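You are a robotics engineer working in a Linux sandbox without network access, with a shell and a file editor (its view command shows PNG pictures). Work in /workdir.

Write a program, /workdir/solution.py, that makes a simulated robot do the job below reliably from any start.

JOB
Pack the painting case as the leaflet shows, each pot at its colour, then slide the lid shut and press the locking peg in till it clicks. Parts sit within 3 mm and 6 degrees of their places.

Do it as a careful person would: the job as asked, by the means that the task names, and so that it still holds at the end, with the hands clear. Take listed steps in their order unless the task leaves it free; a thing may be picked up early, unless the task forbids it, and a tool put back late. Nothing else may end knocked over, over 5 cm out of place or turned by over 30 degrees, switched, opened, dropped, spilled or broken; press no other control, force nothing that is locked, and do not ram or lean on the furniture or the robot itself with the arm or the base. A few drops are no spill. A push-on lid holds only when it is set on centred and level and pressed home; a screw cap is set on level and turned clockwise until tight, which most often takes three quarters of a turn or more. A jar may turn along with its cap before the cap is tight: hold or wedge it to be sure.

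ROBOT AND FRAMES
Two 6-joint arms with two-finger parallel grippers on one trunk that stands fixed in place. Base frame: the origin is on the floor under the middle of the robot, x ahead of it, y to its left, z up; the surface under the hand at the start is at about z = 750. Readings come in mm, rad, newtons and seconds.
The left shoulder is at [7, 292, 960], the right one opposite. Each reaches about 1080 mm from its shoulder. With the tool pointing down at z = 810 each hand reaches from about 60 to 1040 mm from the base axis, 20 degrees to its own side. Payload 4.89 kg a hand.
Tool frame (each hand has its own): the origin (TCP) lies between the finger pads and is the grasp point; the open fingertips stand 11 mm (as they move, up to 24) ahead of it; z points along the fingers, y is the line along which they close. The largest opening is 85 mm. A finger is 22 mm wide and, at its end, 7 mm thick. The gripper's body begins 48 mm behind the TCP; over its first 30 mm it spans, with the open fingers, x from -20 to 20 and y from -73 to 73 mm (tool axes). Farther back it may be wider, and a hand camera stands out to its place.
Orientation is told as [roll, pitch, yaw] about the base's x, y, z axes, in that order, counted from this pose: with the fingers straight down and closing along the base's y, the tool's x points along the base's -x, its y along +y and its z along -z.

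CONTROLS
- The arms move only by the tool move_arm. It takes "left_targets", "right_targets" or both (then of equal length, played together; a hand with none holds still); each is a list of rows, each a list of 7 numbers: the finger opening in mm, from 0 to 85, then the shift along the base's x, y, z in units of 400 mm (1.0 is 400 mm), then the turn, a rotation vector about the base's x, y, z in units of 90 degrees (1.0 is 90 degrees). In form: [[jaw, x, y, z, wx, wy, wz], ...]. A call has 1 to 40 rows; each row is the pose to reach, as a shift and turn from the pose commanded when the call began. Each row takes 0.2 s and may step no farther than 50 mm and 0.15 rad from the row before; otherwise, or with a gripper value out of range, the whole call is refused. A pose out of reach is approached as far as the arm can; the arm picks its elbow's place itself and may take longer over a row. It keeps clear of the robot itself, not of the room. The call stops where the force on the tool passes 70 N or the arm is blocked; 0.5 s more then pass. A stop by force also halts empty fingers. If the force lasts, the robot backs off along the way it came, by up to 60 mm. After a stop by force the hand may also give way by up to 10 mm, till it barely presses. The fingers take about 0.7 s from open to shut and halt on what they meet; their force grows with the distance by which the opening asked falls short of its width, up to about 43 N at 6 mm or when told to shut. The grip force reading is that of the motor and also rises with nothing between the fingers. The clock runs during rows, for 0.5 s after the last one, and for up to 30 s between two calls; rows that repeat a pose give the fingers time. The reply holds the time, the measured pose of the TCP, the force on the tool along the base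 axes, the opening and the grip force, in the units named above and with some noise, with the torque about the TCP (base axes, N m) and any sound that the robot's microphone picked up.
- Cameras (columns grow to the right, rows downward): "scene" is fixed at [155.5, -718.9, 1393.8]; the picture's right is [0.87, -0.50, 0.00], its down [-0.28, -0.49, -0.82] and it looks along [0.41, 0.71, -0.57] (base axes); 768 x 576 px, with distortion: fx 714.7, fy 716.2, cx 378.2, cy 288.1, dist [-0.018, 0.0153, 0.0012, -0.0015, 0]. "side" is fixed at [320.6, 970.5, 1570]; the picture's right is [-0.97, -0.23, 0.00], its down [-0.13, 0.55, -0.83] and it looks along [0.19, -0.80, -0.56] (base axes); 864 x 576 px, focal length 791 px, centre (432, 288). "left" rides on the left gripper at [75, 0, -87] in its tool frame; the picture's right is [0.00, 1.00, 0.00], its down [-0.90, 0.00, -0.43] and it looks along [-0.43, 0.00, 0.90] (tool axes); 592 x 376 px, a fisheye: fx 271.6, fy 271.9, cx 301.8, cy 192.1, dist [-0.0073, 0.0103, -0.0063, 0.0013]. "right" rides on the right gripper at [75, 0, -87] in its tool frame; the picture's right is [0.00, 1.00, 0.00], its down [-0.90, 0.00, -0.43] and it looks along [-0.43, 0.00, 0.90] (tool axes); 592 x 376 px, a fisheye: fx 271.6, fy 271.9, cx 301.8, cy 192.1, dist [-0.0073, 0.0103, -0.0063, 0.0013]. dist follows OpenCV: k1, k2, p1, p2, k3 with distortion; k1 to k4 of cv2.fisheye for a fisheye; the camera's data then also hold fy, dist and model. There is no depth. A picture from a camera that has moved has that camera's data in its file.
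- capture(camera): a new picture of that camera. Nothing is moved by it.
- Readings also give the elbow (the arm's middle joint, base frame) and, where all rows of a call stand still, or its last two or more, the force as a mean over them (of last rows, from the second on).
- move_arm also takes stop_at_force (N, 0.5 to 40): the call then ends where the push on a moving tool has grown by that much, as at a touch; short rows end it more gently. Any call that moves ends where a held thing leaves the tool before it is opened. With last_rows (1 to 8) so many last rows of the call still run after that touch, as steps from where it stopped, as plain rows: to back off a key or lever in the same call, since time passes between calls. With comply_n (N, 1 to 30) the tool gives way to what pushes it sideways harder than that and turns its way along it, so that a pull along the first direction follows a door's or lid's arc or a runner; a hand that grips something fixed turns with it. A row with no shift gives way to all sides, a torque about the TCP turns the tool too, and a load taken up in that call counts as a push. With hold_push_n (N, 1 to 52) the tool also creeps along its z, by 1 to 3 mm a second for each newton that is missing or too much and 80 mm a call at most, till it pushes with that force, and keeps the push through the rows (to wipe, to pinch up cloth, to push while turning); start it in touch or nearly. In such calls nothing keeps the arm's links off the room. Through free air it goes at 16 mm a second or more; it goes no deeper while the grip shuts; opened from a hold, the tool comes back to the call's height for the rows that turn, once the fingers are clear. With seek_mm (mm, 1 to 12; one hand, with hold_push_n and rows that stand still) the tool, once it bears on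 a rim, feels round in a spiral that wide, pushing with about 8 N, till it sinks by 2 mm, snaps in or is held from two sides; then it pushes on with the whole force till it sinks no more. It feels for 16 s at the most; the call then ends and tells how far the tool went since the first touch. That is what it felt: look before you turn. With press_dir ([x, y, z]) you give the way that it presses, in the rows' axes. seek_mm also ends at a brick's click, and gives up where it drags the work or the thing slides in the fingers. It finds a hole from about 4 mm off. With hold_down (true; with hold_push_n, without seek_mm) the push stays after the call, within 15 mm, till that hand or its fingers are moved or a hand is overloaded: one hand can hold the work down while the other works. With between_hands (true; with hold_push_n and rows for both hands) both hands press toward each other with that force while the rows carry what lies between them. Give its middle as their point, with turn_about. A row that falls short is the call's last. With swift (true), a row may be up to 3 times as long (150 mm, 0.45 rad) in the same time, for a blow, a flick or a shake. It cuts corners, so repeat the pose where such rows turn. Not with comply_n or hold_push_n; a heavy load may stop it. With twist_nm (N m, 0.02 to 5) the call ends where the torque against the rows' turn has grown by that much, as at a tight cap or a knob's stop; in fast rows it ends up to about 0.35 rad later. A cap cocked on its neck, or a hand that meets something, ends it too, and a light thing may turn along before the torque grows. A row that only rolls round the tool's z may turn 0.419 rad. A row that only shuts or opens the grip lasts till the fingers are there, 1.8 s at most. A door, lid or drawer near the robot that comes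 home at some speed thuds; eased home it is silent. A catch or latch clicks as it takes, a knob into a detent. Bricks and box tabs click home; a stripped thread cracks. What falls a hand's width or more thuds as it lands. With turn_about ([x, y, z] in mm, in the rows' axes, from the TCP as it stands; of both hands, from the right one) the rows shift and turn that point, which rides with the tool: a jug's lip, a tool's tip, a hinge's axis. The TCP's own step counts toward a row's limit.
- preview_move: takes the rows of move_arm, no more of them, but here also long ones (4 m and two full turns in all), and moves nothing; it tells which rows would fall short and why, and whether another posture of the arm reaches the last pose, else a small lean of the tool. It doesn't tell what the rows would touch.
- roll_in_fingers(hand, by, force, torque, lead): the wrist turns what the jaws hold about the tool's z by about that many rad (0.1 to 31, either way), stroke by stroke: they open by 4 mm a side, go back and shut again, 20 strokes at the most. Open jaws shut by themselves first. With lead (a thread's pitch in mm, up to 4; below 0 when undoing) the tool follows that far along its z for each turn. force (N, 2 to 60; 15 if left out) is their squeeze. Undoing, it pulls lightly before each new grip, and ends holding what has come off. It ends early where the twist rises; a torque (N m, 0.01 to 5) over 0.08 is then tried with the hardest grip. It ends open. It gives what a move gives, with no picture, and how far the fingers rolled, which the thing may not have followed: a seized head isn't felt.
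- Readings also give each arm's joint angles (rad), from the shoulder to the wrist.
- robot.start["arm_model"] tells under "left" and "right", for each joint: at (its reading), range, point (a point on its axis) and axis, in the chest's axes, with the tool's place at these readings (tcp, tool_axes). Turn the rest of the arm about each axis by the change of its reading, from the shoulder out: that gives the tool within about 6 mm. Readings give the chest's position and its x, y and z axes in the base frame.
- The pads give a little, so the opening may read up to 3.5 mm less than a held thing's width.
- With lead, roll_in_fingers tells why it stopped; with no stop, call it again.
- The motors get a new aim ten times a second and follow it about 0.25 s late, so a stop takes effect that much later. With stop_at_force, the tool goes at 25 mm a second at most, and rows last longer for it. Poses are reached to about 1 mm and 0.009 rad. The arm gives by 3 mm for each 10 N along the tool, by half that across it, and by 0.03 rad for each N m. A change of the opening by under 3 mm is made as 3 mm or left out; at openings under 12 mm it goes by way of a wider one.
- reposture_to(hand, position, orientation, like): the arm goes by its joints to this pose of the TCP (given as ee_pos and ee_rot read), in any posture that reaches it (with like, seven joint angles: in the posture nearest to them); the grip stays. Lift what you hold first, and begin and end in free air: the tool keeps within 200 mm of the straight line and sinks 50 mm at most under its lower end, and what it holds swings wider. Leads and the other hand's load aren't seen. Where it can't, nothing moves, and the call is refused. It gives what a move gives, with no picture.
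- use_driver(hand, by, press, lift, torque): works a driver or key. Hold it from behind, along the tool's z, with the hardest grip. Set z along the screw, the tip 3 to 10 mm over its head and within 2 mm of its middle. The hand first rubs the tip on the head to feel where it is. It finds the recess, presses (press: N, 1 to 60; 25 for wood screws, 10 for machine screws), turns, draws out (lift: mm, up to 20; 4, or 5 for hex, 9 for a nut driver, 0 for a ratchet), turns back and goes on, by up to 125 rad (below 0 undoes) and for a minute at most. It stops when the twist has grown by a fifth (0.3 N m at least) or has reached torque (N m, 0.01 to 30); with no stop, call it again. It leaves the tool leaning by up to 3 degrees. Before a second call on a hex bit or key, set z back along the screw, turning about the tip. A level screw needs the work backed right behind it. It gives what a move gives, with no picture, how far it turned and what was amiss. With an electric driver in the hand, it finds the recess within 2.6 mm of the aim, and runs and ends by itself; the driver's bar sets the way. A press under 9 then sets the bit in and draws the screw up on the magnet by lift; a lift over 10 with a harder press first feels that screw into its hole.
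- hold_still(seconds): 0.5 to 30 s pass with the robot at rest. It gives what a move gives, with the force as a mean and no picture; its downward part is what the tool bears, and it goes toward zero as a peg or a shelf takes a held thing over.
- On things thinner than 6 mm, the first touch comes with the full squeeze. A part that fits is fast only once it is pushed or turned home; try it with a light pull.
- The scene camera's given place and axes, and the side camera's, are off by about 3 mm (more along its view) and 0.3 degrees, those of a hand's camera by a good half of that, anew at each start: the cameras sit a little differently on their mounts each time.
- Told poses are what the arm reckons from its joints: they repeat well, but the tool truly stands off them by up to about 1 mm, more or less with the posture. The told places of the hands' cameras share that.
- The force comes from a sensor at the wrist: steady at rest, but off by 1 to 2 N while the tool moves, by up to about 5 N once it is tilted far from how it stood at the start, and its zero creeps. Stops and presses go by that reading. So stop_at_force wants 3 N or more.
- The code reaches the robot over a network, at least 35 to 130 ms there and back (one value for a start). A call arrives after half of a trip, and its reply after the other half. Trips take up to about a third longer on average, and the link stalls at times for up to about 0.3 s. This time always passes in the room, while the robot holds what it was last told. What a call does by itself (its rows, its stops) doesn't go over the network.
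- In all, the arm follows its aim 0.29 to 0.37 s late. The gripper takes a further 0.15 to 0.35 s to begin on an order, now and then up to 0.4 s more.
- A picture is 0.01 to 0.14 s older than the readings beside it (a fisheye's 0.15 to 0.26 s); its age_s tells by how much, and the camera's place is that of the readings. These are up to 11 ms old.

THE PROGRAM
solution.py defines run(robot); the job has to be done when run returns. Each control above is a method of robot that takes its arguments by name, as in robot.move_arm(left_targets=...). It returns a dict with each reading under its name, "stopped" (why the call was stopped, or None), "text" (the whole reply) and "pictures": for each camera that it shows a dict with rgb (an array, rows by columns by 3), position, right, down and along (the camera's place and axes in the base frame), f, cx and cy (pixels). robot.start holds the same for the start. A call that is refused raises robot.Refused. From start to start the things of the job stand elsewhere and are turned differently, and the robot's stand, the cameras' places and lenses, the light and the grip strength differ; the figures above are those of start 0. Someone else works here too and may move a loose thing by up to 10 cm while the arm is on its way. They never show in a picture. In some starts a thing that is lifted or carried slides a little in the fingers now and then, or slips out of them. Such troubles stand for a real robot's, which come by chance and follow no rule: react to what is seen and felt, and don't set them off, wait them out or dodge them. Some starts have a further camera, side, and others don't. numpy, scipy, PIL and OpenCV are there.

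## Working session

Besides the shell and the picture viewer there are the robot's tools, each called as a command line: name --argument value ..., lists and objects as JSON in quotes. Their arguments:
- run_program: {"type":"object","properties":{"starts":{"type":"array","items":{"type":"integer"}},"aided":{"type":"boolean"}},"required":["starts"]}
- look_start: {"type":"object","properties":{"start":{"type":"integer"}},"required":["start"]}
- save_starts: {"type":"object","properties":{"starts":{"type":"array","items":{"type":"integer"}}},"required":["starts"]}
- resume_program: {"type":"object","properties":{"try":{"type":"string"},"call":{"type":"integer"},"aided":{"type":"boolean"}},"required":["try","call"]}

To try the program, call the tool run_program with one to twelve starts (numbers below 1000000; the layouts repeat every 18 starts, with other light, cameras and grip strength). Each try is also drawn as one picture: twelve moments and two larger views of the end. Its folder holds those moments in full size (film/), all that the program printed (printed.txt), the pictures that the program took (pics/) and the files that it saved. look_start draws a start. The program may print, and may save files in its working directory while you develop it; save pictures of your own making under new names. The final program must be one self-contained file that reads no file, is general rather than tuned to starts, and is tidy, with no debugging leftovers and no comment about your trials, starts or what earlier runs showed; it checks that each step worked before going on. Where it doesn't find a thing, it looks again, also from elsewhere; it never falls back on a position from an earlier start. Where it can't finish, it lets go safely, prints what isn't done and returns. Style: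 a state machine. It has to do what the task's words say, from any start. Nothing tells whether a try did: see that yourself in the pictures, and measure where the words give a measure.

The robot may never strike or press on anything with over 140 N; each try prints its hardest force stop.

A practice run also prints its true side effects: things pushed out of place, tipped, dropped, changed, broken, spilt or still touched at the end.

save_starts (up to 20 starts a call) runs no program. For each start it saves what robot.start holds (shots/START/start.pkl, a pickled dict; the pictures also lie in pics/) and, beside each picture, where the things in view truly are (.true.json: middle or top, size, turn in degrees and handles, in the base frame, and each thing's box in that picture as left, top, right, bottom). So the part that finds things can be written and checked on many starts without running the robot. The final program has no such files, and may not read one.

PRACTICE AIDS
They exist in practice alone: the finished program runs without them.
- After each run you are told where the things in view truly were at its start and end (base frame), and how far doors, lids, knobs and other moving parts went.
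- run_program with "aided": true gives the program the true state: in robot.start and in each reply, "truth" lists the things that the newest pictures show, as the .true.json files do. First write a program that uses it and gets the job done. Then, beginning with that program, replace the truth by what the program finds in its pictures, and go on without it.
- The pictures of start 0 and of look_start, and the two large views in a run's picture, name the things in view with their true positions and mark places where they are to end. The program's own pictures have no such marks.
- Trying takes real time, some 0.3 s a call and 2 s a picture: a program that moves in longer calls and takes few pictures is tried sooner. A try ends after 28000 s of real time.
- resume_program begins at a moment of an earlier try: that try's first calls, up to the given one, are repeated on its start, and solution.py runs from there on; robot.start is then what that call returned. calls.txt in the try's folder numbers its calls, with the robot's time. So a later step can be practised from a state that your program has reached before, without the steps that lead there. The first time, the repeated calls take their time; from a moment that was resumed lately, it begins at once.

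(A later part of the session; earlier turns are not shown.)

run_program --starts '[0,4,16,19]' --aided true

```text
start 0: the program ran to its end; ended at 287 s after 190 calls; force stops 0; side effects: case peg on the floor; picture: runs/006_start0/film.png
truly, at the start (base frame, mm): notched rib middle [680.0, 125.0, 772.0], turned -90.0 degrees; notched rib middle [680.0, 175.0, 772.0], turned -90.0 degrees; blank candle middle [497.0, 179.0, 778.0], turned 0.0 degrees; blank candle middle [549.0, 179.0, 778.0], turned 0.0 degrees; kit brush middle [736.0, -314.0, 777.0], turned -180.0 degrees; red paint pot middle [556.0, -358.0, 774.0], turned 57.0 degrees; green paint pot middle [607.0, -299.0, 774.0], turned 102.0 degrees; blue paint pot middle [657.0, -366.0, 774.0], turned 55.0 degrees; yellow paint pot middle [568.0, -241.0, 774.0], turned -89.0 degrees; sliding lid middle [520.0, -83.0, 777.0], turned -90.0 degrees; locking peg middle [485.0, -259.0, 775.0], turned 177.0 degrees; painting case middle [665.0, -69.0, 783.0], turned -90.0 degrees; case kit board middle [620.0, -65.0, 764.0], turned -90.0 degrees; case leaflet middle [945.0, -114.0, 883.0], turned -99.0 degrees
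truly, at the end (base frame, mm): notched rib middle [663.0, -134.0, 777.0], turned -90.0 degrees; notched rib middle [663.0, -68.0, 777.0], turned -90.0 degrees; blank candle middle [627.0, -104.0, 784.0], turned 0.0 degrees; blank candle middle [697.0, -104.0, 784.0], turned 0.0 degrees; kit brush middle [663.0, -102.0, 785.0], turned -180.0 degrees; red paint pot middle [687.0, 31.0, 779.0], turned 57.0 degrees; green paint pot middle [687.0, -3.0, 779.0], turned 102.0 degrees; blue paint pot middle [639.0, 31.0, 779.0], turned 56.0 degrees; yellow paint pot middle [639.0, -3.0, 779.0], turned -89.0 degrees; sliding lid middle [663.0, -273.0, 797.0], turned -90.0 degrees; locking peg middle [602.0, -224.0, 803.0], turned 22.0 degrees; painting case middle [663.0, -65.0, 783.0], turned -90.0 degrees; case kit board middle [619.0, -62.0, 764.0], turned -90.0 degrees; case leaflet middle [945.0, -114.0, 883.0], turned -99.0 degrees; tea towel middle [871.0, 550.0, 753.0], its own corners [[985.0, 717.0, 751.0], [981.0, 716.0, 753.0], [982.0, 709.0, 754.0], [982.0, 704.0, 756.0]], 26% lying open
90 carry[ -0.2  -3.6 -17. ] 4.0 90 over[ -0.7  -3.2 -17.5] 4.0 90 
182.3 insert z801.2 F[-0.2, -0.3, 1.2] w21.6 g42.3 row 10 (left hand): the force on the tool changed 
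# 27 placed blank candle
  PLACED blank candle [ 36. -38. 784.] 0.0 90 case [0. 0. 0.]
# 28 look blank candle
# 29 over blank candle
blank candle grip[ -0.3  -3.8 -17.6] 0.0 90 lift[  0.3  -4.  -17.6] 0.0 90 carry[  0.3  -3.7 -18. ] 1.0 90 over[  0.4  -3.1 -17.4] 0.0 90 
203.2 insert z801.3 F[-0.7, -0.2, 1.3] w21.6 g42.7 row 10 (left hand): the force on the tool changed 
# 30 placed blank candle
  PLACED blank candle [-38. -38. 784.] 0.0 90 case [1. 0. 0.]
# 31 look kit brush
MOVED kit brush [  71. -245.  777.] [  69. -245.  777.] 180.0 90
# 32 look kit brush
# 33 over kit brush
kit brush grip[  0.5  -0.1 -18.7] -180.0 90 lift[  0.1   0.  -19.4] -180.0 90 carry[ -0.2   0.  -18.8] -180.0 90 over[  0.7   0.3 -19.2] -180.0 90 
229.3 insert z804.4 F[-0.4, 0.3, 1.1] w8.8 g42.3 row 8 (right hand): the force on the tool changed 
# 34 placed kit brush
  PLACED kit brush [ -2. -36. 785.] 180.0 90 case [-2.  0.  0.]
# 35 look sliding lid
# 36 over sliding lid
sliding lid grip[  0.5  30.9 -20.3] -90.0 0 lift[  0.5  30.7 -20.7] -90.0 0 carry[  0.   30.2 -20. ] -90.0 0 over[  0.   30.3 -20.6] -90.0 0 
248.6 liddown z828.9 F[-0.9, 0.3, -0.5] w14.1 g42.8 row 9 (right hand): the force on the tool changed 
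250.7 slide z829.2 F[-0.6, 0.0, -0.8] w14.1 g42.7 row 7 (right hand): the force on the tool changed 
# 37 placed sliding lid
  PLACED sliding lid [  -3. -203.  797.] -90.0 12 case [-2.  0.  0.]
# 38 look locking peg
MOVED locking peg [-180. -190.  775.] [-181. -187.  775.] 177.0 0
# 39 look locking peg
# 40 over locking peg
locking peg grip[  0.    0.1 -26.5] 177.0 0 lift[  0.2   0.5 -26.3] 177.0 0 carry[  0.4  -0.3 -27. ] 177.0 0 over[ -0.5  -0.2 -26.8] 177.0 0 
270.7 insert z845.3 F[-0.2, -0.1, 0.7] w14.7 g42.6 row 4 (right hand): the force on the tool changed 
272.7 insert z845.2 F[-0.3, -0.1, 1.0] w14.7 g42.5 row 3 (right hand): the force on the tool changed 
274.7 insert z845.3 F[-0.1, 0.5, 0.8] w14.7 g42.7 row 3 (right hand): the force on the tool changed 
276.7 insert z845.4 F[-0.4, 0.2, 1.2] w14.7 g43.2 row 3 (right hand): the force on the tool changed 
278.7 insert z845.2 F[-0.2, 0.1, 1.2] w14.7 g43.0 row 3 (right hand): the force on the tool changed 
282.2 press z843.9 F[-1.8, -0.4, 26.7] w14.7 g43.0  
# 41 placed locking peg
  PLACED locking peg [ -56. -153.  804.] 149.0 100 case [-2.  4.  0.]

start 4: the program ran to its end; ended at 279 s after 185 calls; force stops 0; side effects: none; picture: runs/006_start4/film.png
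truly, at the start (base frame, mm): notched rib middle [730.0, 125.0, 772.0], turned -90.0 degrees; notched rib middle [730.0, 175.0, 772.0], turned -90.0 degrees; blank candle middle [547.0, 179.0, 778.0], turned 0.0 degrees; blank candle middle [599.0, 179.0, 778.0], turned 0.0 degrees; kit brush middle [786.0, -314.0, 777.0], turned -180.0 degrees; red paint pot middle [590.0, -327.0, 774.0], turned -164.0 degrees; green paint pot middle [690.0, -241.0, 774.0], turned 51.0 degrees; blue paint pot middle [719.0, -424.0, 774.0], turned 149.0 degrees; yellow paint pot middle [613.0, -238.0, 774.0], turned 16.0 degrees; sliding lid middle [570.0, -83.0, 777.0], turned -90.0 degrees; locking peg middle [491.0, -289.0, 766.0], turned -7.0 degrees; case kit board middle [670.0, -65.0, 764.0], turned -90.0 degrees; painting case middle [715.0, -69.0, 783.0], turned -90.0 degrees
truly, at the end (base frame, mm): notched rib middle [714.0, -134.0, 777.0], turned -90.0 degrees; notched rib middle [714.0, -61.0, 777.0], turned -97.0 degrees; blank candle middle [679.0, -105.0, 784.0], turned -1.0 degrees; blank candle middle [748.0, -104.0, 784.0], turned 0.0 degrees; kit brush middle [714.0, -102.0, 785.0], turned 180.0 degrees; red paint pot middle [737.0, 31.0, 779.0], turned -164.0 degrees; green paint pot middle [689.0, -238.0, 774.0], turned 54.0 degrees; blue paint pot middle [690.0, 31.0, 779.0], turned 148.0 degrees; yellow paint pot middle [690.0, -4.0, 779.0], turned 15.0 degrees; sliding lid middle [714.0, -273.0, 797.0], turned -90.0 degrees; locking peg middle [491.0, -294.0, 758.0], turned -3.0 degrees; case kit board middle [670.0, -63.0, 764.0], turned -90.0 degrees; painting case middle [714.0, -66.0, 783.0], turned -90.0 degrees; tea towel middle [921.0, 550.0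, 753.0], its own corners [[1035.0, 717.0, 751.0], [1031.0, 716.0, 753.0], [1032.0, 709.0, 754.0], [1032.0, 704.0, 756.0]], 26% lying open
0. 0.]
# 22 look green paint pot
158.6  z852.0 F[-0.5, 0.0, 0.8] w0.0 g18.3 row 5 (right hand): the held thing left the tool; 
# 23 dropped green paint pot
  DROPPED green paint pot [ -26. -171.  774.] 54.0 0 hand [ -26. -172.  880.]
# 24 dropped green paint pot
# 25 dropped green paint pot
green paint pot grip[  0.4   0.2 -26.8] 51.0 0 lift[ -0.5   1.2 -78. ] 54.0 0 
# 26 look blank candle
# 27 over blank candle
blank candle grip[ -0.2  -3.6 -17.5] 0.0 90 lift[  0.5  -3.7 -17.1] 0.0 90 carry[  0.4  -3.5 -17.4] -1.0 90 over[  0.4  -3.6 -17.6] -1.0 90 
185.0 insert z810.8 F[0.3, 0.2, -0.3] w21.6 g26.0 row 8 (left hand): the force on the tool changed  
187.4 insert z808.4 F[-0.1, 0.2, -0.3] w21.6 g25.3 row 4 (left hand): the force on the tool changed  
189.6 insert z805.7 F[-0.2, 0.3, -0.3] w21.6 g26.2 row 4 (left hand): the force on the tool changed  
191.8 insert z804.7 F[-0.1, 0.6, -0.3] w21.6 g26.0 row 3 (left hand): the force on the tool changed  
194.0 insert z804.5 F[0.1, 0.2, 0.3] w21.6 g26.1 row 3 (left hand): the force on the tool changed  
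# 28 placed blank candle
  PLACED blank candle [ 37. -38. 784.] 0.0 90 case [1. 0. 0.]
# 29 look blank candle
# 30 over blank candle
blank candle grip[  0.3  -3.6 -16.7] 0.0 90 lift[  0.4  -3.6 -17. ] 0.0 90 carry[ -0.2  -3.8 -16.5] -4.0 90 over[  0.3  -3.5 -16.4] -4.0 90 
213.8 insert z821.4 F[0.0, 0.0, -0.7] w21.6 g26.0 row 4 (left hand): the force on the tool changed  
217.4 insert z800.8 F[0.7, 0.1, 1.2] w21.6 g26.0 row 9 (left hand): the force on the tool changed  
# 31 placed blank candle
  PLACED blank candle [-37. -39. 784.] 0.0 90 case [2. 0. 0.]
# 32 look kit brush
# 33 over kit brush
kit brush grip[ -0.4   0.  -18. ] 176.0 90 lift[  0.3   0.1 -18.1] 176.0 90 carry[  0.5   0.8 -18.4] 176.0 90 over[  0.6  -0.1 -18.1] 176.0 90 
242.8 insert z803.8 F[0.1, 0.0, 2.2] w8.8 g26.0 row 8 (right hand): the force on the tool changed 
# 34 placed kit brush
  PLACED kit brush [ -1. -36. 785.] 180.0 90 case [-1.  0.  0.]
# 35 look sliding lid
# 36 over sliding lid
sliding lid grip[ -0.1  30.8 -20. ] -90.0 0 lift[  0.1  30.  -19.8] -90.0 0 carry[ -0.1  30.8 -20.5] -90.0 0 over[ -0.1  30.7 -19.5] -90.0 0 
262.6 liddown z823.1 F[0.5, -0.9, 2.5] w14.1 g25.1  
264.6 slide z821.7 F[0.1, 0.2, 0.3] w14.1 g25.5 row 6 (right hand): the force on the tool changed 
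# 37 placed sliding lid
  PLACED sliding lid [  -1. -204.  797.] -90.0 8 case [-1.  0.  0.]
# 38 look locking peg
MISSED locking peg grip[ -0.1  -4.9 -44.3] -3.0 90

start 16: the program ran to its end; ended at 305 s after 188 calls; force stops 0; side effects: none; picture: runs/006_start16/film.png
truly, at the start (base frame, mm): notched rib middle [630.0, 75.0, 772.0], turned -90.0 degrees; notched rib middle [630.0, 125.0, 772.0], turned -90.0 degrees; blank candle middle [447.0, 129.0, 778.0], turned 0.0 degrees; blank candle middle [499.0, 129.0, 778.0], turned 0.0 degrees; kit brush middle [686.0, -364.0, 777.0], turned -180.0 degrees; red paint pot middle [491.0, -416.0, 774.0], turned 13.0 degrees; green paint pot middle [598.0, -323.0, 774.0], turned 134.0 degrees; blue paint pot middle [587.0, -451.0, 774.0], turned 89.0 degrees; yellow paint pot middle [502.0, -265.0, 774.0], turned 26.0 degrees; sliding lid middle [455.0, -90.0, 777.0], turned 90.0 degrees; locking peg middle [451.0, -284.0, 775.0], turned -147.0 degrees; painting case middle [615.0, -119.0, 783.0], turned -90.0 degrees; case kit board middle [570.0, -115.0, 764.0], turned -90.0 degrees
truly, at the end (base frame, mm): notched rib middle [640.0, -172.0, 777.0], turned -87.0 degrees; notched rib middle [637.0, -106.0, 777.0], turned -87.0 degrees; blank candle middle [603.0, -144.0, 784.0], turned 3.0 degrees; blank candle middle [673.0, -141.0, 784.0], turned 3.0 degrees; kit brush middle [638.0, -141.0, 785.0], turned 3.0 degrees; red paint pot middle [656.0, -7.0, 779.0], turned 16.0 degrees; green paint pot middle [657.0, -41.0, 779.0], turned 137.0 degrees; blue paint pot middle [608.0, -9.0, 779.0], turned 91.0 degrees; yellow paint pot middle [610.0, -43.0, 779.0], turned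 29.0 degrees; sliding lid middle [638.0, -324.0, 793.0], turned -90.0 degrees; locking peg middle [622.0, -235.0, 820.0], turned -167.0 degrees; painting case middle [637.0, -104.0, 783.0], turned -87.0 degrees; case kit board middle [592.0, -103.0, 764.0], turned -87.0 degrees; case leaflet middle [885.0, -145.0, 883.0], turned -93.0 degrees; tea towel middle [821.0, 500.0, 753.0], its own corners [[936.0, 667.0, 751.0], [931.0, 665.0, 753.0], [932.0, 659.0, 754.0], [932.0, 654.0, 756.0]], 26% lying open
andle
blank candle grip[  0.1  -3.6 -17.5] 0.0 90 lift[ -0.3  -3.7 -16.7] 0.0 90 carry[  0.3  -3.2 -17.1] 0.0 90 over[  0.6  -3.  -16.8] 0.0 90 
189.5 insert z801.2 F[0.0, -0.5, 0.7] w21.6 g26.8 row 10 (left hand): the force on the tool changed 
# 27 placed blank candle
  PLACED blank candle [ 36. -38. 784.] 0.0 90 case [0. 0. 0.]
# 28 look blank candle
# 29 over blank candle
blank candle grip[ -0.4  -4.3 -17.6] 1.0 90 lift[  0.2  -3.9 -16.9] 1.0 90 carry[  0.1  -4.2 -18. ] 1.0 90 over[ -0.1  -4.1 -18. ] -1.0 90 
211.3 insert z802.0 F[0.0, -1.0, 1.0] w21.6 g26.1 row 10 (left hand): the force on the tool changed 
# 30 placed blank candle
  PLACED blank candle [-37. -38. 784.] 0.0 90 case [1. 0. 0.]
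# 31 look kit brush
# 32 over kit brush
kit brush grip[  0.7  -0.2 -18.4] -178.0 90 lift[  0.    0.  -18.5] -177.0 90 carry[  0.   -0.2 -18.9] -177.0 90 over[  0.2   0.  -19. ] -177.0 90 
237.1 insert z804.3 F[-0.4, 0.0, 1.6] w8.7 g26.6 row 8 (right hand): the force on the tool changed 
# 33 placed kit brush
  PLACED kit brush [  0. -36. 785.] -180.0 90 case [-1.  0.  0.]
# 34 look sliding lid
# 35 over sliding lid
sliding lid grip[ -0.3 -30.5 -20.1] 90.0 0 lift[  0.1 -30.  -19.6] 90.0 0 carry[  0.1  28.7 -30.2] -91.0 5 over[  0.1  30.5 -28.3] -90.0 3 
265.5 liddown z823.5 F[-0.1, -1.4, 0.6] w14.0 g26.6 row 16 (right hand): the force on the tool change 
266.9 slide z823.8 F[-0.2, 0.5, -1.1] w14.0 g26.5 row 4 (right hand): the force on the tool changed 
# 36 placed sliding lid
  PLACED sliding lid [  23. -205.  794.] -90.0 11 case [23. 12.  0.]
# 37 look locking peg
MOVED locking peg [-164. -165.  775.] [-147. -122.  775.] -174.0 180
# 38 look locking peg
# 39 over locking peg
locking peg grip[  0.   -0.2 -26.1] -174.0 180 lift[  0.5  -0.2 -26.3] -174.0 180 carry[  0.2  -0.1 -25.4] -173.0 180 over[  0.5  -0.1 -25.8] -173.0 180 
287.3 insert z847.4 F[0.0, -0.4, 1.0] w6.0 g25.4 row 4 (right hand): the force on the tool changed 
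289.4 insert z847.7 F[-0.4, -0.6, 0.3] w6.0 g25.8 row 3 (right hand): the force on the tool changed 
291.6 insert z847.7 F[1.1, -0.2, 0.5] w6.0 g24.6 row 3 (right hand): the force on the tool changed 
293.7 insert z847.7 F[0.5, -0.5, 1.5] w6.0 g25.6 row 3 (right hand): the force on the tool changed 
295.8 insert z847.7 F[1.2, -0.7, 1.2] w5.5 g25.6 row 3 (right hand): the force on the tool changed 
299.4 press z845.5 F[-0.2, -4.0, 26.7] w5.5 g25.8  
# 40 placed locking peg
  PLACED locking peg [   7. -116.  820.] -167.0 169 case [22. 15.  0.]

start 19: the program ran to its end; ended at 311 s after 187 calls; force stops 0; side effects: none; picture: runs/006_start19/film.png
truly, at the start (base frame, mm): notched rib middle [580.0, 175.0, 772.0], turned -90.0 degrees; notched rib middle [580.0, 225.0, 772.0], turned -90.0 degrees; blank candle middle [397.0, 229.0, 778.0], turned 0.0 degrees; blank candle middle [449.0, 229.0, 778.0], turned 0.0 degrees; kit brush middle [636.0, -264.0, 777.0], turned -180.0 degrees; red paint pot middle [458.0, -283.0, 774.0], turned -175.0 degrees; green paint pot middle [545.0, -199.0, 774.0], turned 111.0 degrees; blue paint pot middle [550.0, -296.0, 774.0], turned -38.0 degrees; yellow paint pot middle [432.0, -180.0, 774.0], turned -107.0 degrees; sliding lid middle [389.0, 23.0, 777.0], turned -84.0 degrees; locking peg middle [365.0, -206.0, 775.0], turned 57.0 degrees; painting case middle [565.0, -19.0, 783.0], turned -90.0 degrees; case kit board middle [520.0, -15.0, 764.0], turned -90.0 degrees; case leaflet middle [811.0, -94.0, 883.0], turned -88.0 degrees
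truly, at the end (base frame, mm): notched rib middle [564.0, -88.0, 777.0], turned -90.0 degrees; notched rib middle [564.0, -21.0, 777.0], turned -90.0 degrees; blank candle middle [528.0, -58.0, 784.0], turned 0.0 degrees; blank candle middle [598.0, -58.0, 784.0], turned 0.0 degrees; kit brush middle [564.0, -56.0, 785.0], turned 180.0 degrees; red paint pot middle [587.0, 76.0, 779.0], turned -168.0 degrees; green paint pot middle [587.0, 43.0, 779.0], turned 111.0 degrees; blue paint pot middle [539.0, 77.0, 779.0], turned -38.0 degrees; yellow paint pot middle [539.0, 43.0, 779.0], turned -106.0 degrees; sliding lid middle [564.0, -162.0, 808.0], turned -90.0 degrees; locking peg middle [565.0, -137.0, 818.0], turned 56.0 degrees; painting case middle [564.0, -20.0, 783.0], turned -90.0 degrees; case kit board middle [520.0, -15.0, 764.0], turned -90.0 degrees; case leaflet middle [811.0, -94.0, 883.0], turned -88.0 degrees; tea towel middle [771.0, 600.0, 753.0], its own corners [[885.0, 767.0, 751.0], [881.0, 765.0, 753.0], [882.0, 759.0, 754.0], [882.0, 754.0, 756.0]], 26% lying open
] 111.0 0 case [0. 0. 0.]
# 25 look blank candle
# 26 over blank candle
blank candle grip[  0.1  -2.6 -16.3] 0.0 90 lift[ -0.4  -2.7 -16.1] 0.0 90 carry[  0.   -2.8 -16.5] 1.0 90 over[ -0.7  -3.  -16.8] 1.0 90 
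194.0 insert z800.8 F[-0.6, 0.3, 1.3] w21.6 g39.6 row 10 (left hand): the force on the tool changed 
# 27 placed blank candle
  PLACED blank candle [ 36. -38. 784.] 0.0 90 case [0. 0. 0.]
# 28 look blank candle
# 29 over blank candle
blank candle grip[ -0.1  -4.4 -16.2] 0.0 90 lift[ -0.2  -4.5 -16.5] 0.0 90 carry[ -0.7  -3.8 -16.3] 0.0 90 over[  0.   -3.7 -16. ] 0.0 90 
217.2 insert z800.4 F[-0.8, 0.2, 0.3] w21.6 g39.7 row 10 (left hand): the force on the tool changed 
# 30 placed blank candle
  PLACED blank candle [-37. -39. 784.] 0.0 90 case [1. 0. 0.]
# 31 look kit brush
# 32 over kit brush
kit brush grip[  0.1   0.1 -18.3] 180.0 90 lift[ -0.3   0.3 -18.8] 180.0 90 carry[ -0.1   0.1 -19.2] 180.0 90 over[ -0.2   0.2 -18.7] 180.0 90 
244.1 insert z804.2 F[0.3, 0.0, 0.6] w8.7 g39.7 row 8 (right hand): the force on the tool changed 
# 33 placed kit brush
  PLACED kit brush [ -1. -36. 785.] 180.0 90 case [-1.  0.  0.]
# 34 look sliding lid
# 35 over sliding lid
sliding lid grip[ -3.6  31.  -20.8] -84.0 0 lift[ -3.2  30.1 -20.8] -84.0 0 carry[  0.1  30.5 -20.7] -90.0 0 over[ -0.3  31.1 -20.8] -90.0 0 
265.9 liddown z826.0 F[0.0, -0.1, -1.0] w14.1 g39.4 row 10 (right hand): the force on the tool change 
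268.1 slide z826.6 F[0.2, -1.7, 0.1] w14.1 g39.6  
271.2 slide z828.1 F[0.7, 2.6, 1.5] w14.1 g39.9 row 13 (right hand): the force on the tool change 
# 36 placed sliding lid
  PLACED sliding lid [  -1. -143.  808.] -90.0 1 case [-1.  0.  0.]
# 37 look locking peg
# 38 over locking peg
locking peg grip[ -0.3   0.3 -24.4] 56.0 1 lift[  0.3  -0.1 -24.2] 56.0 1 carry[  0.3   0.4 -23.9] 56.0 1 over[  0.3   0.4 -23.8] 56.0 1 
292.8 insert z842.3 F[-0.1, 0.8, 0.6] w14.7 g39.5 row 6 (right hand): the force on the tool changed 
295.0 insert z842.3 F[0.1, 0.5, 0.5] w14.7 g40.0 row 3 (right hand): the force on the tool changed 
297.2 insert z842.1 F[-0.1, 0.5, 0.7] w14.7 g39.5 row 3 (right hand): the force on the tool changed 
299.5 insert z842.4 F[0.3, 0.6, 0.7] w14.7 g39.7 row 3 (right hand): the force on the tool changed 
301.7 insert z842.2 F[-0.3, 0.0, -1.3] w14.7 g39.7 row 3 (right hand): the force on the tool changed 
305.3 press z837.0 F[0.7, 0.3, 20.0] w14.4 g39.7  
# 39 placed locking peg
  PLACED locking peg [   0. -118.  818.] 56.0 1 case [-1. -1.  0.]
```

```bash
cd /workdir; for d in $(ls -d runs/* | tail -4); do echo == $d; grep -v '^#' $d/printed.txt | grep -v 'insert z' | cut -c1-190; done
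```

```text
== runs/006_start0
notched rib grip[  0.1  -0.1 -19.5] -90.0 0 lift[  0.2  -0.1 -19. ] -90.0 0 carry[  0.4   0.3 -19.8] -90.0 0 over[  0.1  -0.3 -19.8] -90.0 0 
  PLACED notched rib [  0. -68. 777.] -90.0 0 case [0. 0. 0.]
notched rib grip[ -0.1  -0.2 -19. ] -90.0 0 lift[  0.2  -0.3 -18.8] -90.0 0 carry[  0.1   0.1 -18.9] -90.0 0 over[  0.1   0.3 -18.9] -90.0 0 
  PLACED notched rib [  0.  -2. 777.] -90.0 0 case [0. 0. 0.]
blue paint pot grip[  0.3  -0.3 -28.1] 55.0 0 lift[  0.5   0.1 -27.3] 55.0 0 carry[  0.   -0.2 -27.6] 55.0 0 over[  0.   -0.2 -27.5] 55.0 0 
  PLACED blue paint pot [-24.  96. 779.] 55.0 0 case [0. 0. 0.]
red paint pot grip[ -0.1   0.1 -28.2] 57.0 0 lift[  0.1   0.1 -27.9] 57.0 0 carry[  0.2   0.7 -27.7] 57.0 0 over[  0.   -0.1 -28.2] 57.0 0 
  PLACED red paint pot [ 24.  96. 779.] 57.0 0 case [0. 0. 0.]
yellow paint pot grip[  0.3   0.  -28. ] -89.0 0 lift[  0.3   0.1 -27.3] -89.0 0 carry[  0.1   0.3 -27.8] -89.0 0 over[ -0.2  -0.3 -28. ] -89.0 0 
  PLACED yellow paint pot [-24.  62. 779.] -89.0 0 case [0. 0. 0.]
green paint pot grip[  0.3   0.5 -28.1] 102.0 0 lift[  0.3   0.1 -27.8] 102.0 0 carry[  0.6  -0.2 -27.8] 102.0 0 over[  0.1   0.1 -28. ] 102.0 0 
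  PLACED green paint pot [ 24.  62. 779.] 102.0 0 case [0. 0. 0.]
blank candle grip[ -0.5  -4.2 -17.1] 0.0 90 lift[ -0.4  -3.3 -16.9] 0.0 90 carry[ -0.2  -3.6 -17. ] 4.0 90 over[ -0.7  -3.2 -17.5] 4.0 90 
  PLACED blank candle [ 36. -38. 784.] 0.0 90 case [0. 0. 0.]
blank candle grip[ -0.3  -3.8 -17.6] 0.0 90 lift[  0.3  -4.  -17.6] 0.0 90 carry[  0.3  -3.7 -18. ] 1.0 90 over[  0.4  -3.1 -17.4] 0.0 90 
  PLACED blank candle [-38. -38. 784.] 0.0 90 case [1. 0. 0.]
MOVED kit brush [  71. -245.  777.] [  69. -245.  777.] 180.0 90
kit brush grip[  0.5  -0.1 -18.7] -180.0 90 lift[  0.1   0.  -19.4] -180.0 90 carry[ -0.2   0.  -18.8] -180.0 90 over[  0.7   0.3 -19.2] -180.0 90 
  PLACED kit brush [ -2. -36. 785.] 180.0 90 case [-2.  0.  0.]
sliding lid grip[  0.5  30.9 -20.3] -90.0 0 lift[  0.5  30.7 -20.7] -90.0 0 carry[  0.   30.2 -20. ] -90.0 0 over[  0.   30.3 -20.6] -90.0 0 
248.6 liddown z828.9 F[-0.9, 0.3, -0.5] w14.1 g42.8 row 9 (right hand): the force on the tool changed 
250.7 slide z829.2 F[-0.6, 0.0, -0.8] w14.1 g42.7 row 7 (right hand): the force on the tool changed 
  PLACED sliding lid [  -3. -203.  797.] -90.0 12 case [-2.  0.  0.]
MOVED locking peg [-180. -190.  775.] [-181. -187.  775.] 177.0 0
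locking peg grip[  0.    0.1 -26.5] 177.0 0 lift[  0.2   0.5 -26.3] 177.0 0 carry[  0.4  -0.3 -27. ] 177.0 0 over[ -0.5  -0.2 -26.8] 177.0 0 
282.2 press z843.9 F[-1.8, -0.4, 26.7] w14.7 g43.0  
  PLACED locking peg [ -56. -153.  804.] 149.0 100 case [-2.  4.  0.]
== runs/006_start16
notched rib grip[  0.4   0.3 -19.2] -90.0 0 lift[  0.2   0.3 -19. ] -90.0 0 carry[  0.9   0.5 -19.1] -90.0 0 over[  0.8   1.  -19.4] -90.0 0 
  PLACED notched rib [  0. -67. 777.] -90.0 0 case [0. 0. 0.]
notched rib grip[ -0.3   0.6 -19.5] -90.0 0 lift[  0.2   0.3 -19.2] -90.0 0 carry[ -0.6   0.4 -19.3] -90.0 0 over[  0.1   0.5 -19.7] -90.0 0 
  PLACED notched rib [  0.  -2. 777.] -90.0 0 case [0. 0. 0.]
blue paint pot grip[  0.1   0.5 -26.5] 89.0 0 lift[  0.5   0.2 -27. ] 89.0 0 carry[  0.4   0.5 -26.7] 89.0 0 over[  0.3   0.8 -27. ] 89.0 0 
  PLACED blue paint pot [-24.  97. 779.] 89.0 0 case [0. 0. 0.]
red paint pot grip[ -0.1   0.6 -28. ] 13.0 0 lift[  0.1   0.4 -27.8] 13.0 0 carry[ -0.1   0.4 -27.8] 13.0 0 over[  0.    0.4 -27.9] 13.0 0 
  PLACED red paint pot [ 24.  96. 779.] 12.0 0 case [0. 0. 0.]
yellow paint pot grip[  0.5  -0.1 -27.6] 26.0 0 lift[  0.5   0.2 -28.4] 26.0 0 carry[  0.2   0.2 -27.9] 26.0 0 over[ -0.1   0.4 -28.2] 26.0 0 
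  PLACED yellow paint pot [-24.  62. 779.] 27.0 0 case [0. 0. 0.]
green paint pot grip[  0.1   0.1 -27.8] 134.0 0 lift[  0.3  -0.2 -27.4] 134.0 0 carry[ -0.4   0.1 -27.1] 134.0 0 over[ -0.3   0.7 -27. ] 134.0 0 
  PLACED green paint pot [ 24.  63. 779.] 134.0 0 case [0. 0. 0.]
blank candle grip[  0.1  -3.6 -17.5] 0.0 90 lift[ -0.3  -3.7 -16.7] 0.0 90 carry[  0.3  -3.2 -17.1] 0.0 90 over[  0.6  -3.  -16.8] 0.0 90 
  PLACED blank candle [ 36. -38. 784.] 0.0 90 case [0. 0. 0.]
blank candle grip[ -0.4  -4.3 -17.6] 1.0 90 lift[  0.2  -3.9 -16.9] 1.0 90 carry[  0.1  -4.2 -18. ] 1.0 90 over[ -0.1  -4.1 -18. ] -1.0 90 
  PLACED blank candle [-37. -38. 784.] 0.0 90 case [1. 0. 0.]
kit brush grip[  0.7  -0.2 -18.4] -178.0 90 lift[  0.    0.  -18.5] -177.0 90 carry[  0.   -0.2 -18.9] -177.0 90 over[  0.2   0.  -19. ] -177.0 90 
  PLACED kit brush [  0. -36. 785.] -180.0 90 case [-1.  0.  0.]
sliding lid grip[ -0.3 -30.5 -20.1] 90.0 0 lift[  0.1 -30.  -19.6] 90.0 0 carry[  0.1  28.7 -30.2] -91.0 5 over[  0.1  30.5 -28.3] -90.0 3 
265.5 liddown z823.5 F[-0.1, -1.4, 0.6] w14.0 g26.6 row 16 (right hand): the force on the tool change 
266.9 slide z823.8 F[-0.2, 0.5, -1.1] w14.0 g26.5 row 4 (right hand): the force on the tool changed 
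  PLACED sliding lid [  23. -205.  794.] -90.0 11 case [23. 12.  0.]
MOVED locking peg [-164. -165.  775.] [-147. -122.  775.] -174.0 180
locking peg grip[  0.   -0.2 -26.1] -174.0 180 lift[  0.5  -0.2 -26.3] -174.0 180 carry[  0.2  -0.1 -25.4] -173.0 180 over[  0.5  -0.1 -25.8] -173.0 180 
299.4 press z845.5 F[-0.2, -4.0, 26.7] w5.5 g25.8  
  PLACED locking peg [   7. -116.  820.] -167.0 169 case [22. 15.  0.]
== runs/006_start19
notched rib grip[ -0.3   0.3 -19.4] -90.0 0 lift[ -0.3   0.4 -19.1] -90.0 0 carry[ -0.8   0.4 -19.7] -90.0 0 over[ -0.7   0.6 -19. ] -90.0 0 
  PLACED notched rib [ -1. -68. 777.] -90.0 0 case [0. 0. 0.]
notched rib grip[ -0.6  -0.4 -19.2] -90.0 0 lift[ -0.1  -0.3 -18.9] -90.0 0 carry[ -0.2  -0.4 -18.6] -90.0 0 over[  0.   -0.1 -19.1] -90.0 0 
  PLACED notched rib [  0.  -2. 777.] -90.0 0 case [0. 0. 0.]
blue paint pot grip[ -0.1   0.  -28.3] -38.0 0 lift[  0.    0.2 -27.6] -38.0 0 carry[  0.2   0.1 -27.7] -38.0 0 over[ -0.1   0.5 -27.7] -38.0 0 
  PLACED blue paint pot [-24.  96. 779.] -38.0 0 case [0. 0. 0.]
red paint pot grip[ -0.5  -0.2 -27.1] -175.0 0 lift[  0.   -0.3 -27. ] -175.0 0 carry[  0.6   0.  -27.6] -167.0 0 over[  0.2  -0.1 -26.9] -167.0 0 
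  PLACED red paint pot [ 23.  96. 779.] -168.0 0 case [0. 0. 0.]
yellow paint pot grip[ -0.2  -0.1 -28.3] -107.0 0 lift[  0.2  -0.1 -28.4] -107.0 0 carry[ -0.2  -0.2 -28.2] -107.0 0 over[ -0.4  -0.3 -27.3] -107.0 0 
  PLACED yellow paint pot [-24.  62. 779.] -107.0 0 case [0. 0. 0.]
green paint pot grip[  0.2   0.7 -27.3] 111.0 1 lift[  0.5   0.9 -28. ] 111.0 1 carry[ -0.2   1.2 -28.2] 111.0 1 over[  0.3   0.9 -27.2] 111.0 1 
  PLACED green paint pot [ 24.  62. 779.] 111.0 0 case [0. 0. 0.]
blank candle grip[  0.1  -2.6 -16.3] 0.0 90 lift[ -0.4  -2.7 -16.1] 0.0 90 carry[  0.   -2.8 -16.5] 1.0 90 over[ -0.7  -3.  -16.8] 1.0 90 
  PLACED blank candle [ 36. -38. 784.] 0.0 90 case [0. 0. 0.]
blank candle grip[ -0.1  -4.4 -16.2] 0.0 90 lift[ -0.2  -4.5 -16.5] 0.0 90 carry[ -0.7  -3.8 -16.3] 0.0 90 over[  0.   -3.7 -16. ] 0.0 90 
  PLACED blank candle [-37. -39. 784.] 0.0 90 case [1. 0. 0.]
kit brush grip[  0.1   0.1 -18.3] 180.0 90 lift[ -0.3   0.3 -18.8] 180.0 90 carry[ -0.1   0.1 -19.2] 180.0 90 over[ -0.2   0.2 -18.7] 180.0 90 
  PLACED kit brush [ -1. -36. 785.] 180.0 90 case [-1.  0.  0.]
sliding lid grip[ -3.6  31.  -20.8] -84.0 0 lift[ -3.2  30.1 -20.8] -84.0 0 carry[  0.1  30.5 -20.7] -90.0 0 over[ -0.3  31.1 -20.8] -90.0 0 
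265.9 liddown z826.0 F[0.0, -0.1, -1.0] w14.1 g39.4 row 10 (right hand): the force on the tool change 
268.1 slide z826.6 F[0.2, -1.7, 0.1] w14.1 g39.6  
271.2 slide z828.1 F[0.7, 2.6, 1.5] w14.1 g39.9 row 13 (right hand): the force on the tool change 
  PLACED sliding lid [  -1. -143.  808.] -90.0 1 case [-1.  0.  0.]
locking peg grip[ -0.3   0.3 -24.4] 56.0 1 lift[  0.3  -0.1 -24.2] 56.0 1 carry[  0.3   0.4 -23.9] 56.0 1 over[  0.3   0.4 -23.8] 56.0 1 
305.3 press z837.0 F[0.7, 0.3, 20.0] w14.4 g39.7  
  PLACED locking peg [   0. -118.  818.] 56.0 1 case [-1. -1.  0.]
== runs/006_start4
notched rib grip[ -0.3   0.  -19.6] -90.0 0 lift[ -0.1  -0.8 -19.5] -90.0 0 carry[  0.   -0.8 -19.9] -90.0 0 over[ -0.9  -0.5 -19.4] -90.0 0 
  PLACED notched rib [  0. -69. 777.] -90.0 0 case [0. 0. 0.]
notched rib grip[ -0.4   0.2 -19.4] -90.0 0 lift[  0.2   0.  -19.3] -90.0 0 carry[ -0.6   0.3 -19.5] -90.0 0 over[ -0.4   0.1 -19.3] -90.0 0 
  PLACED notched rib [  0.  -2. 798.] -90.0 21 case [0. 0. 0.]
blue paint pot grip[  0.4   0.  -28.2] 148.0 0 lift[  0.4  -0.1 -28. ] 148.0 0 carry[ -0.5   0.1 -27.9] 148.0 0 over[ -0.3   0.2 -28.2] 148.0 0 
  PLACED blue paint pot [-23.  96. 779.] 148.0 0 case [1. 0. 0.]
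red paint pot grip[  0.2   0.2 -27.8] -164.0 0 lift[  0.3   0.1 -27.4] -164.0 0 carry[  0.1  -0.3 -27.3] -164.0 0 over[  0.4  -0.1 -27.1] -164.0 0 
  PLACED red paint pot [ 25.  96. 779.] -164.0 0 case [1. 0. 0.]
yellow paint pot grip[  0.6  -0.3 -26.6] 15.0 0 lift[  0.4  -0.6 -27.7] 15.0 0 carry[  0.5   0.1 -27.7] 15.0 0 over[  0.2  -0.1 -27.1] 15.0 0 
  PLACED yellow paint pot [-23.  62. 779.] 15.0 0 case [1. 0. 0.]
158.6  z852.0 F[-0.5, 0.0, 0.8] w0.0 g18.3 row 5 (right hand): the held thing left the tool; 
  DROPPED green paint pot [ -26. -171.  774.] 54.0 0 hand [ -26. -172.  880.]
green paint pot grip[  0.4   0.2 -26.8] 51.0 0 lift[ -0.5   1.2 -78. ] 54.0 0 
blank candle grip[ -0.2  -3.6 -17.5] 0.0 90 lift[  0.5  -3.7 -17.1] 0.0 90 carry[  0.4  -3.5 -17.4] -1.0 90 over[  0.4  -3.6 -17.6] -1.0 90 
  PLACED blank candle [ 37. -38. 784.] 0.0 90 case [1. 0. 0.]
blank candle grip[  0.3  -3.6 -16.7] 0.0 90 lift[  0.4  -3.6 -17. ] 0.0 90 carry[ -0.2  -3.8 -16.5] -4.0 90 over[  0.3  -3.5 -16.4] -4.0 90 
  PLACED blank candle [-37. -39. 784.] 0.0 90 case [2. 0. 0.]
kit brush grip[ -0.4   0.  -18. ] 176.0 90 lift[  0.3   0.1 -18.1] 176.0 90 carry[  0.5   0.8 -18.4] 176.0 90 over[  0.6  -0.1 -18.1] 176.0 90 
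  PLACED kit brush [ -1. -36. 785.] 180.0 90 case [-1.  0.  0.]
sliding lid grip[ -0.1  30.8 -20. ] -90.0 0 lift[  0.1  30.  -19.8] -90.0 0 carry[ -0.1  30.8 -20.5] -90.0 0 over[ -0.1  30.7 -19.5] -90.0 0 
262.6 liddown z823.1 F[0.5, -0.9, 2.5] w14.1 g25.1  
264.6 slide z821.7 F[0.1, 0.2, 0.3] w14.1 g25.5 row 6 (right hand): the force on the tool changed 
  PLACED sliding lid [  -1. -204.  797.] -90.0 8 case [-1.  0.  0.]
MISSED locking peg grip[ -0.1  -4.9 -44.3] -3.0 90 
```

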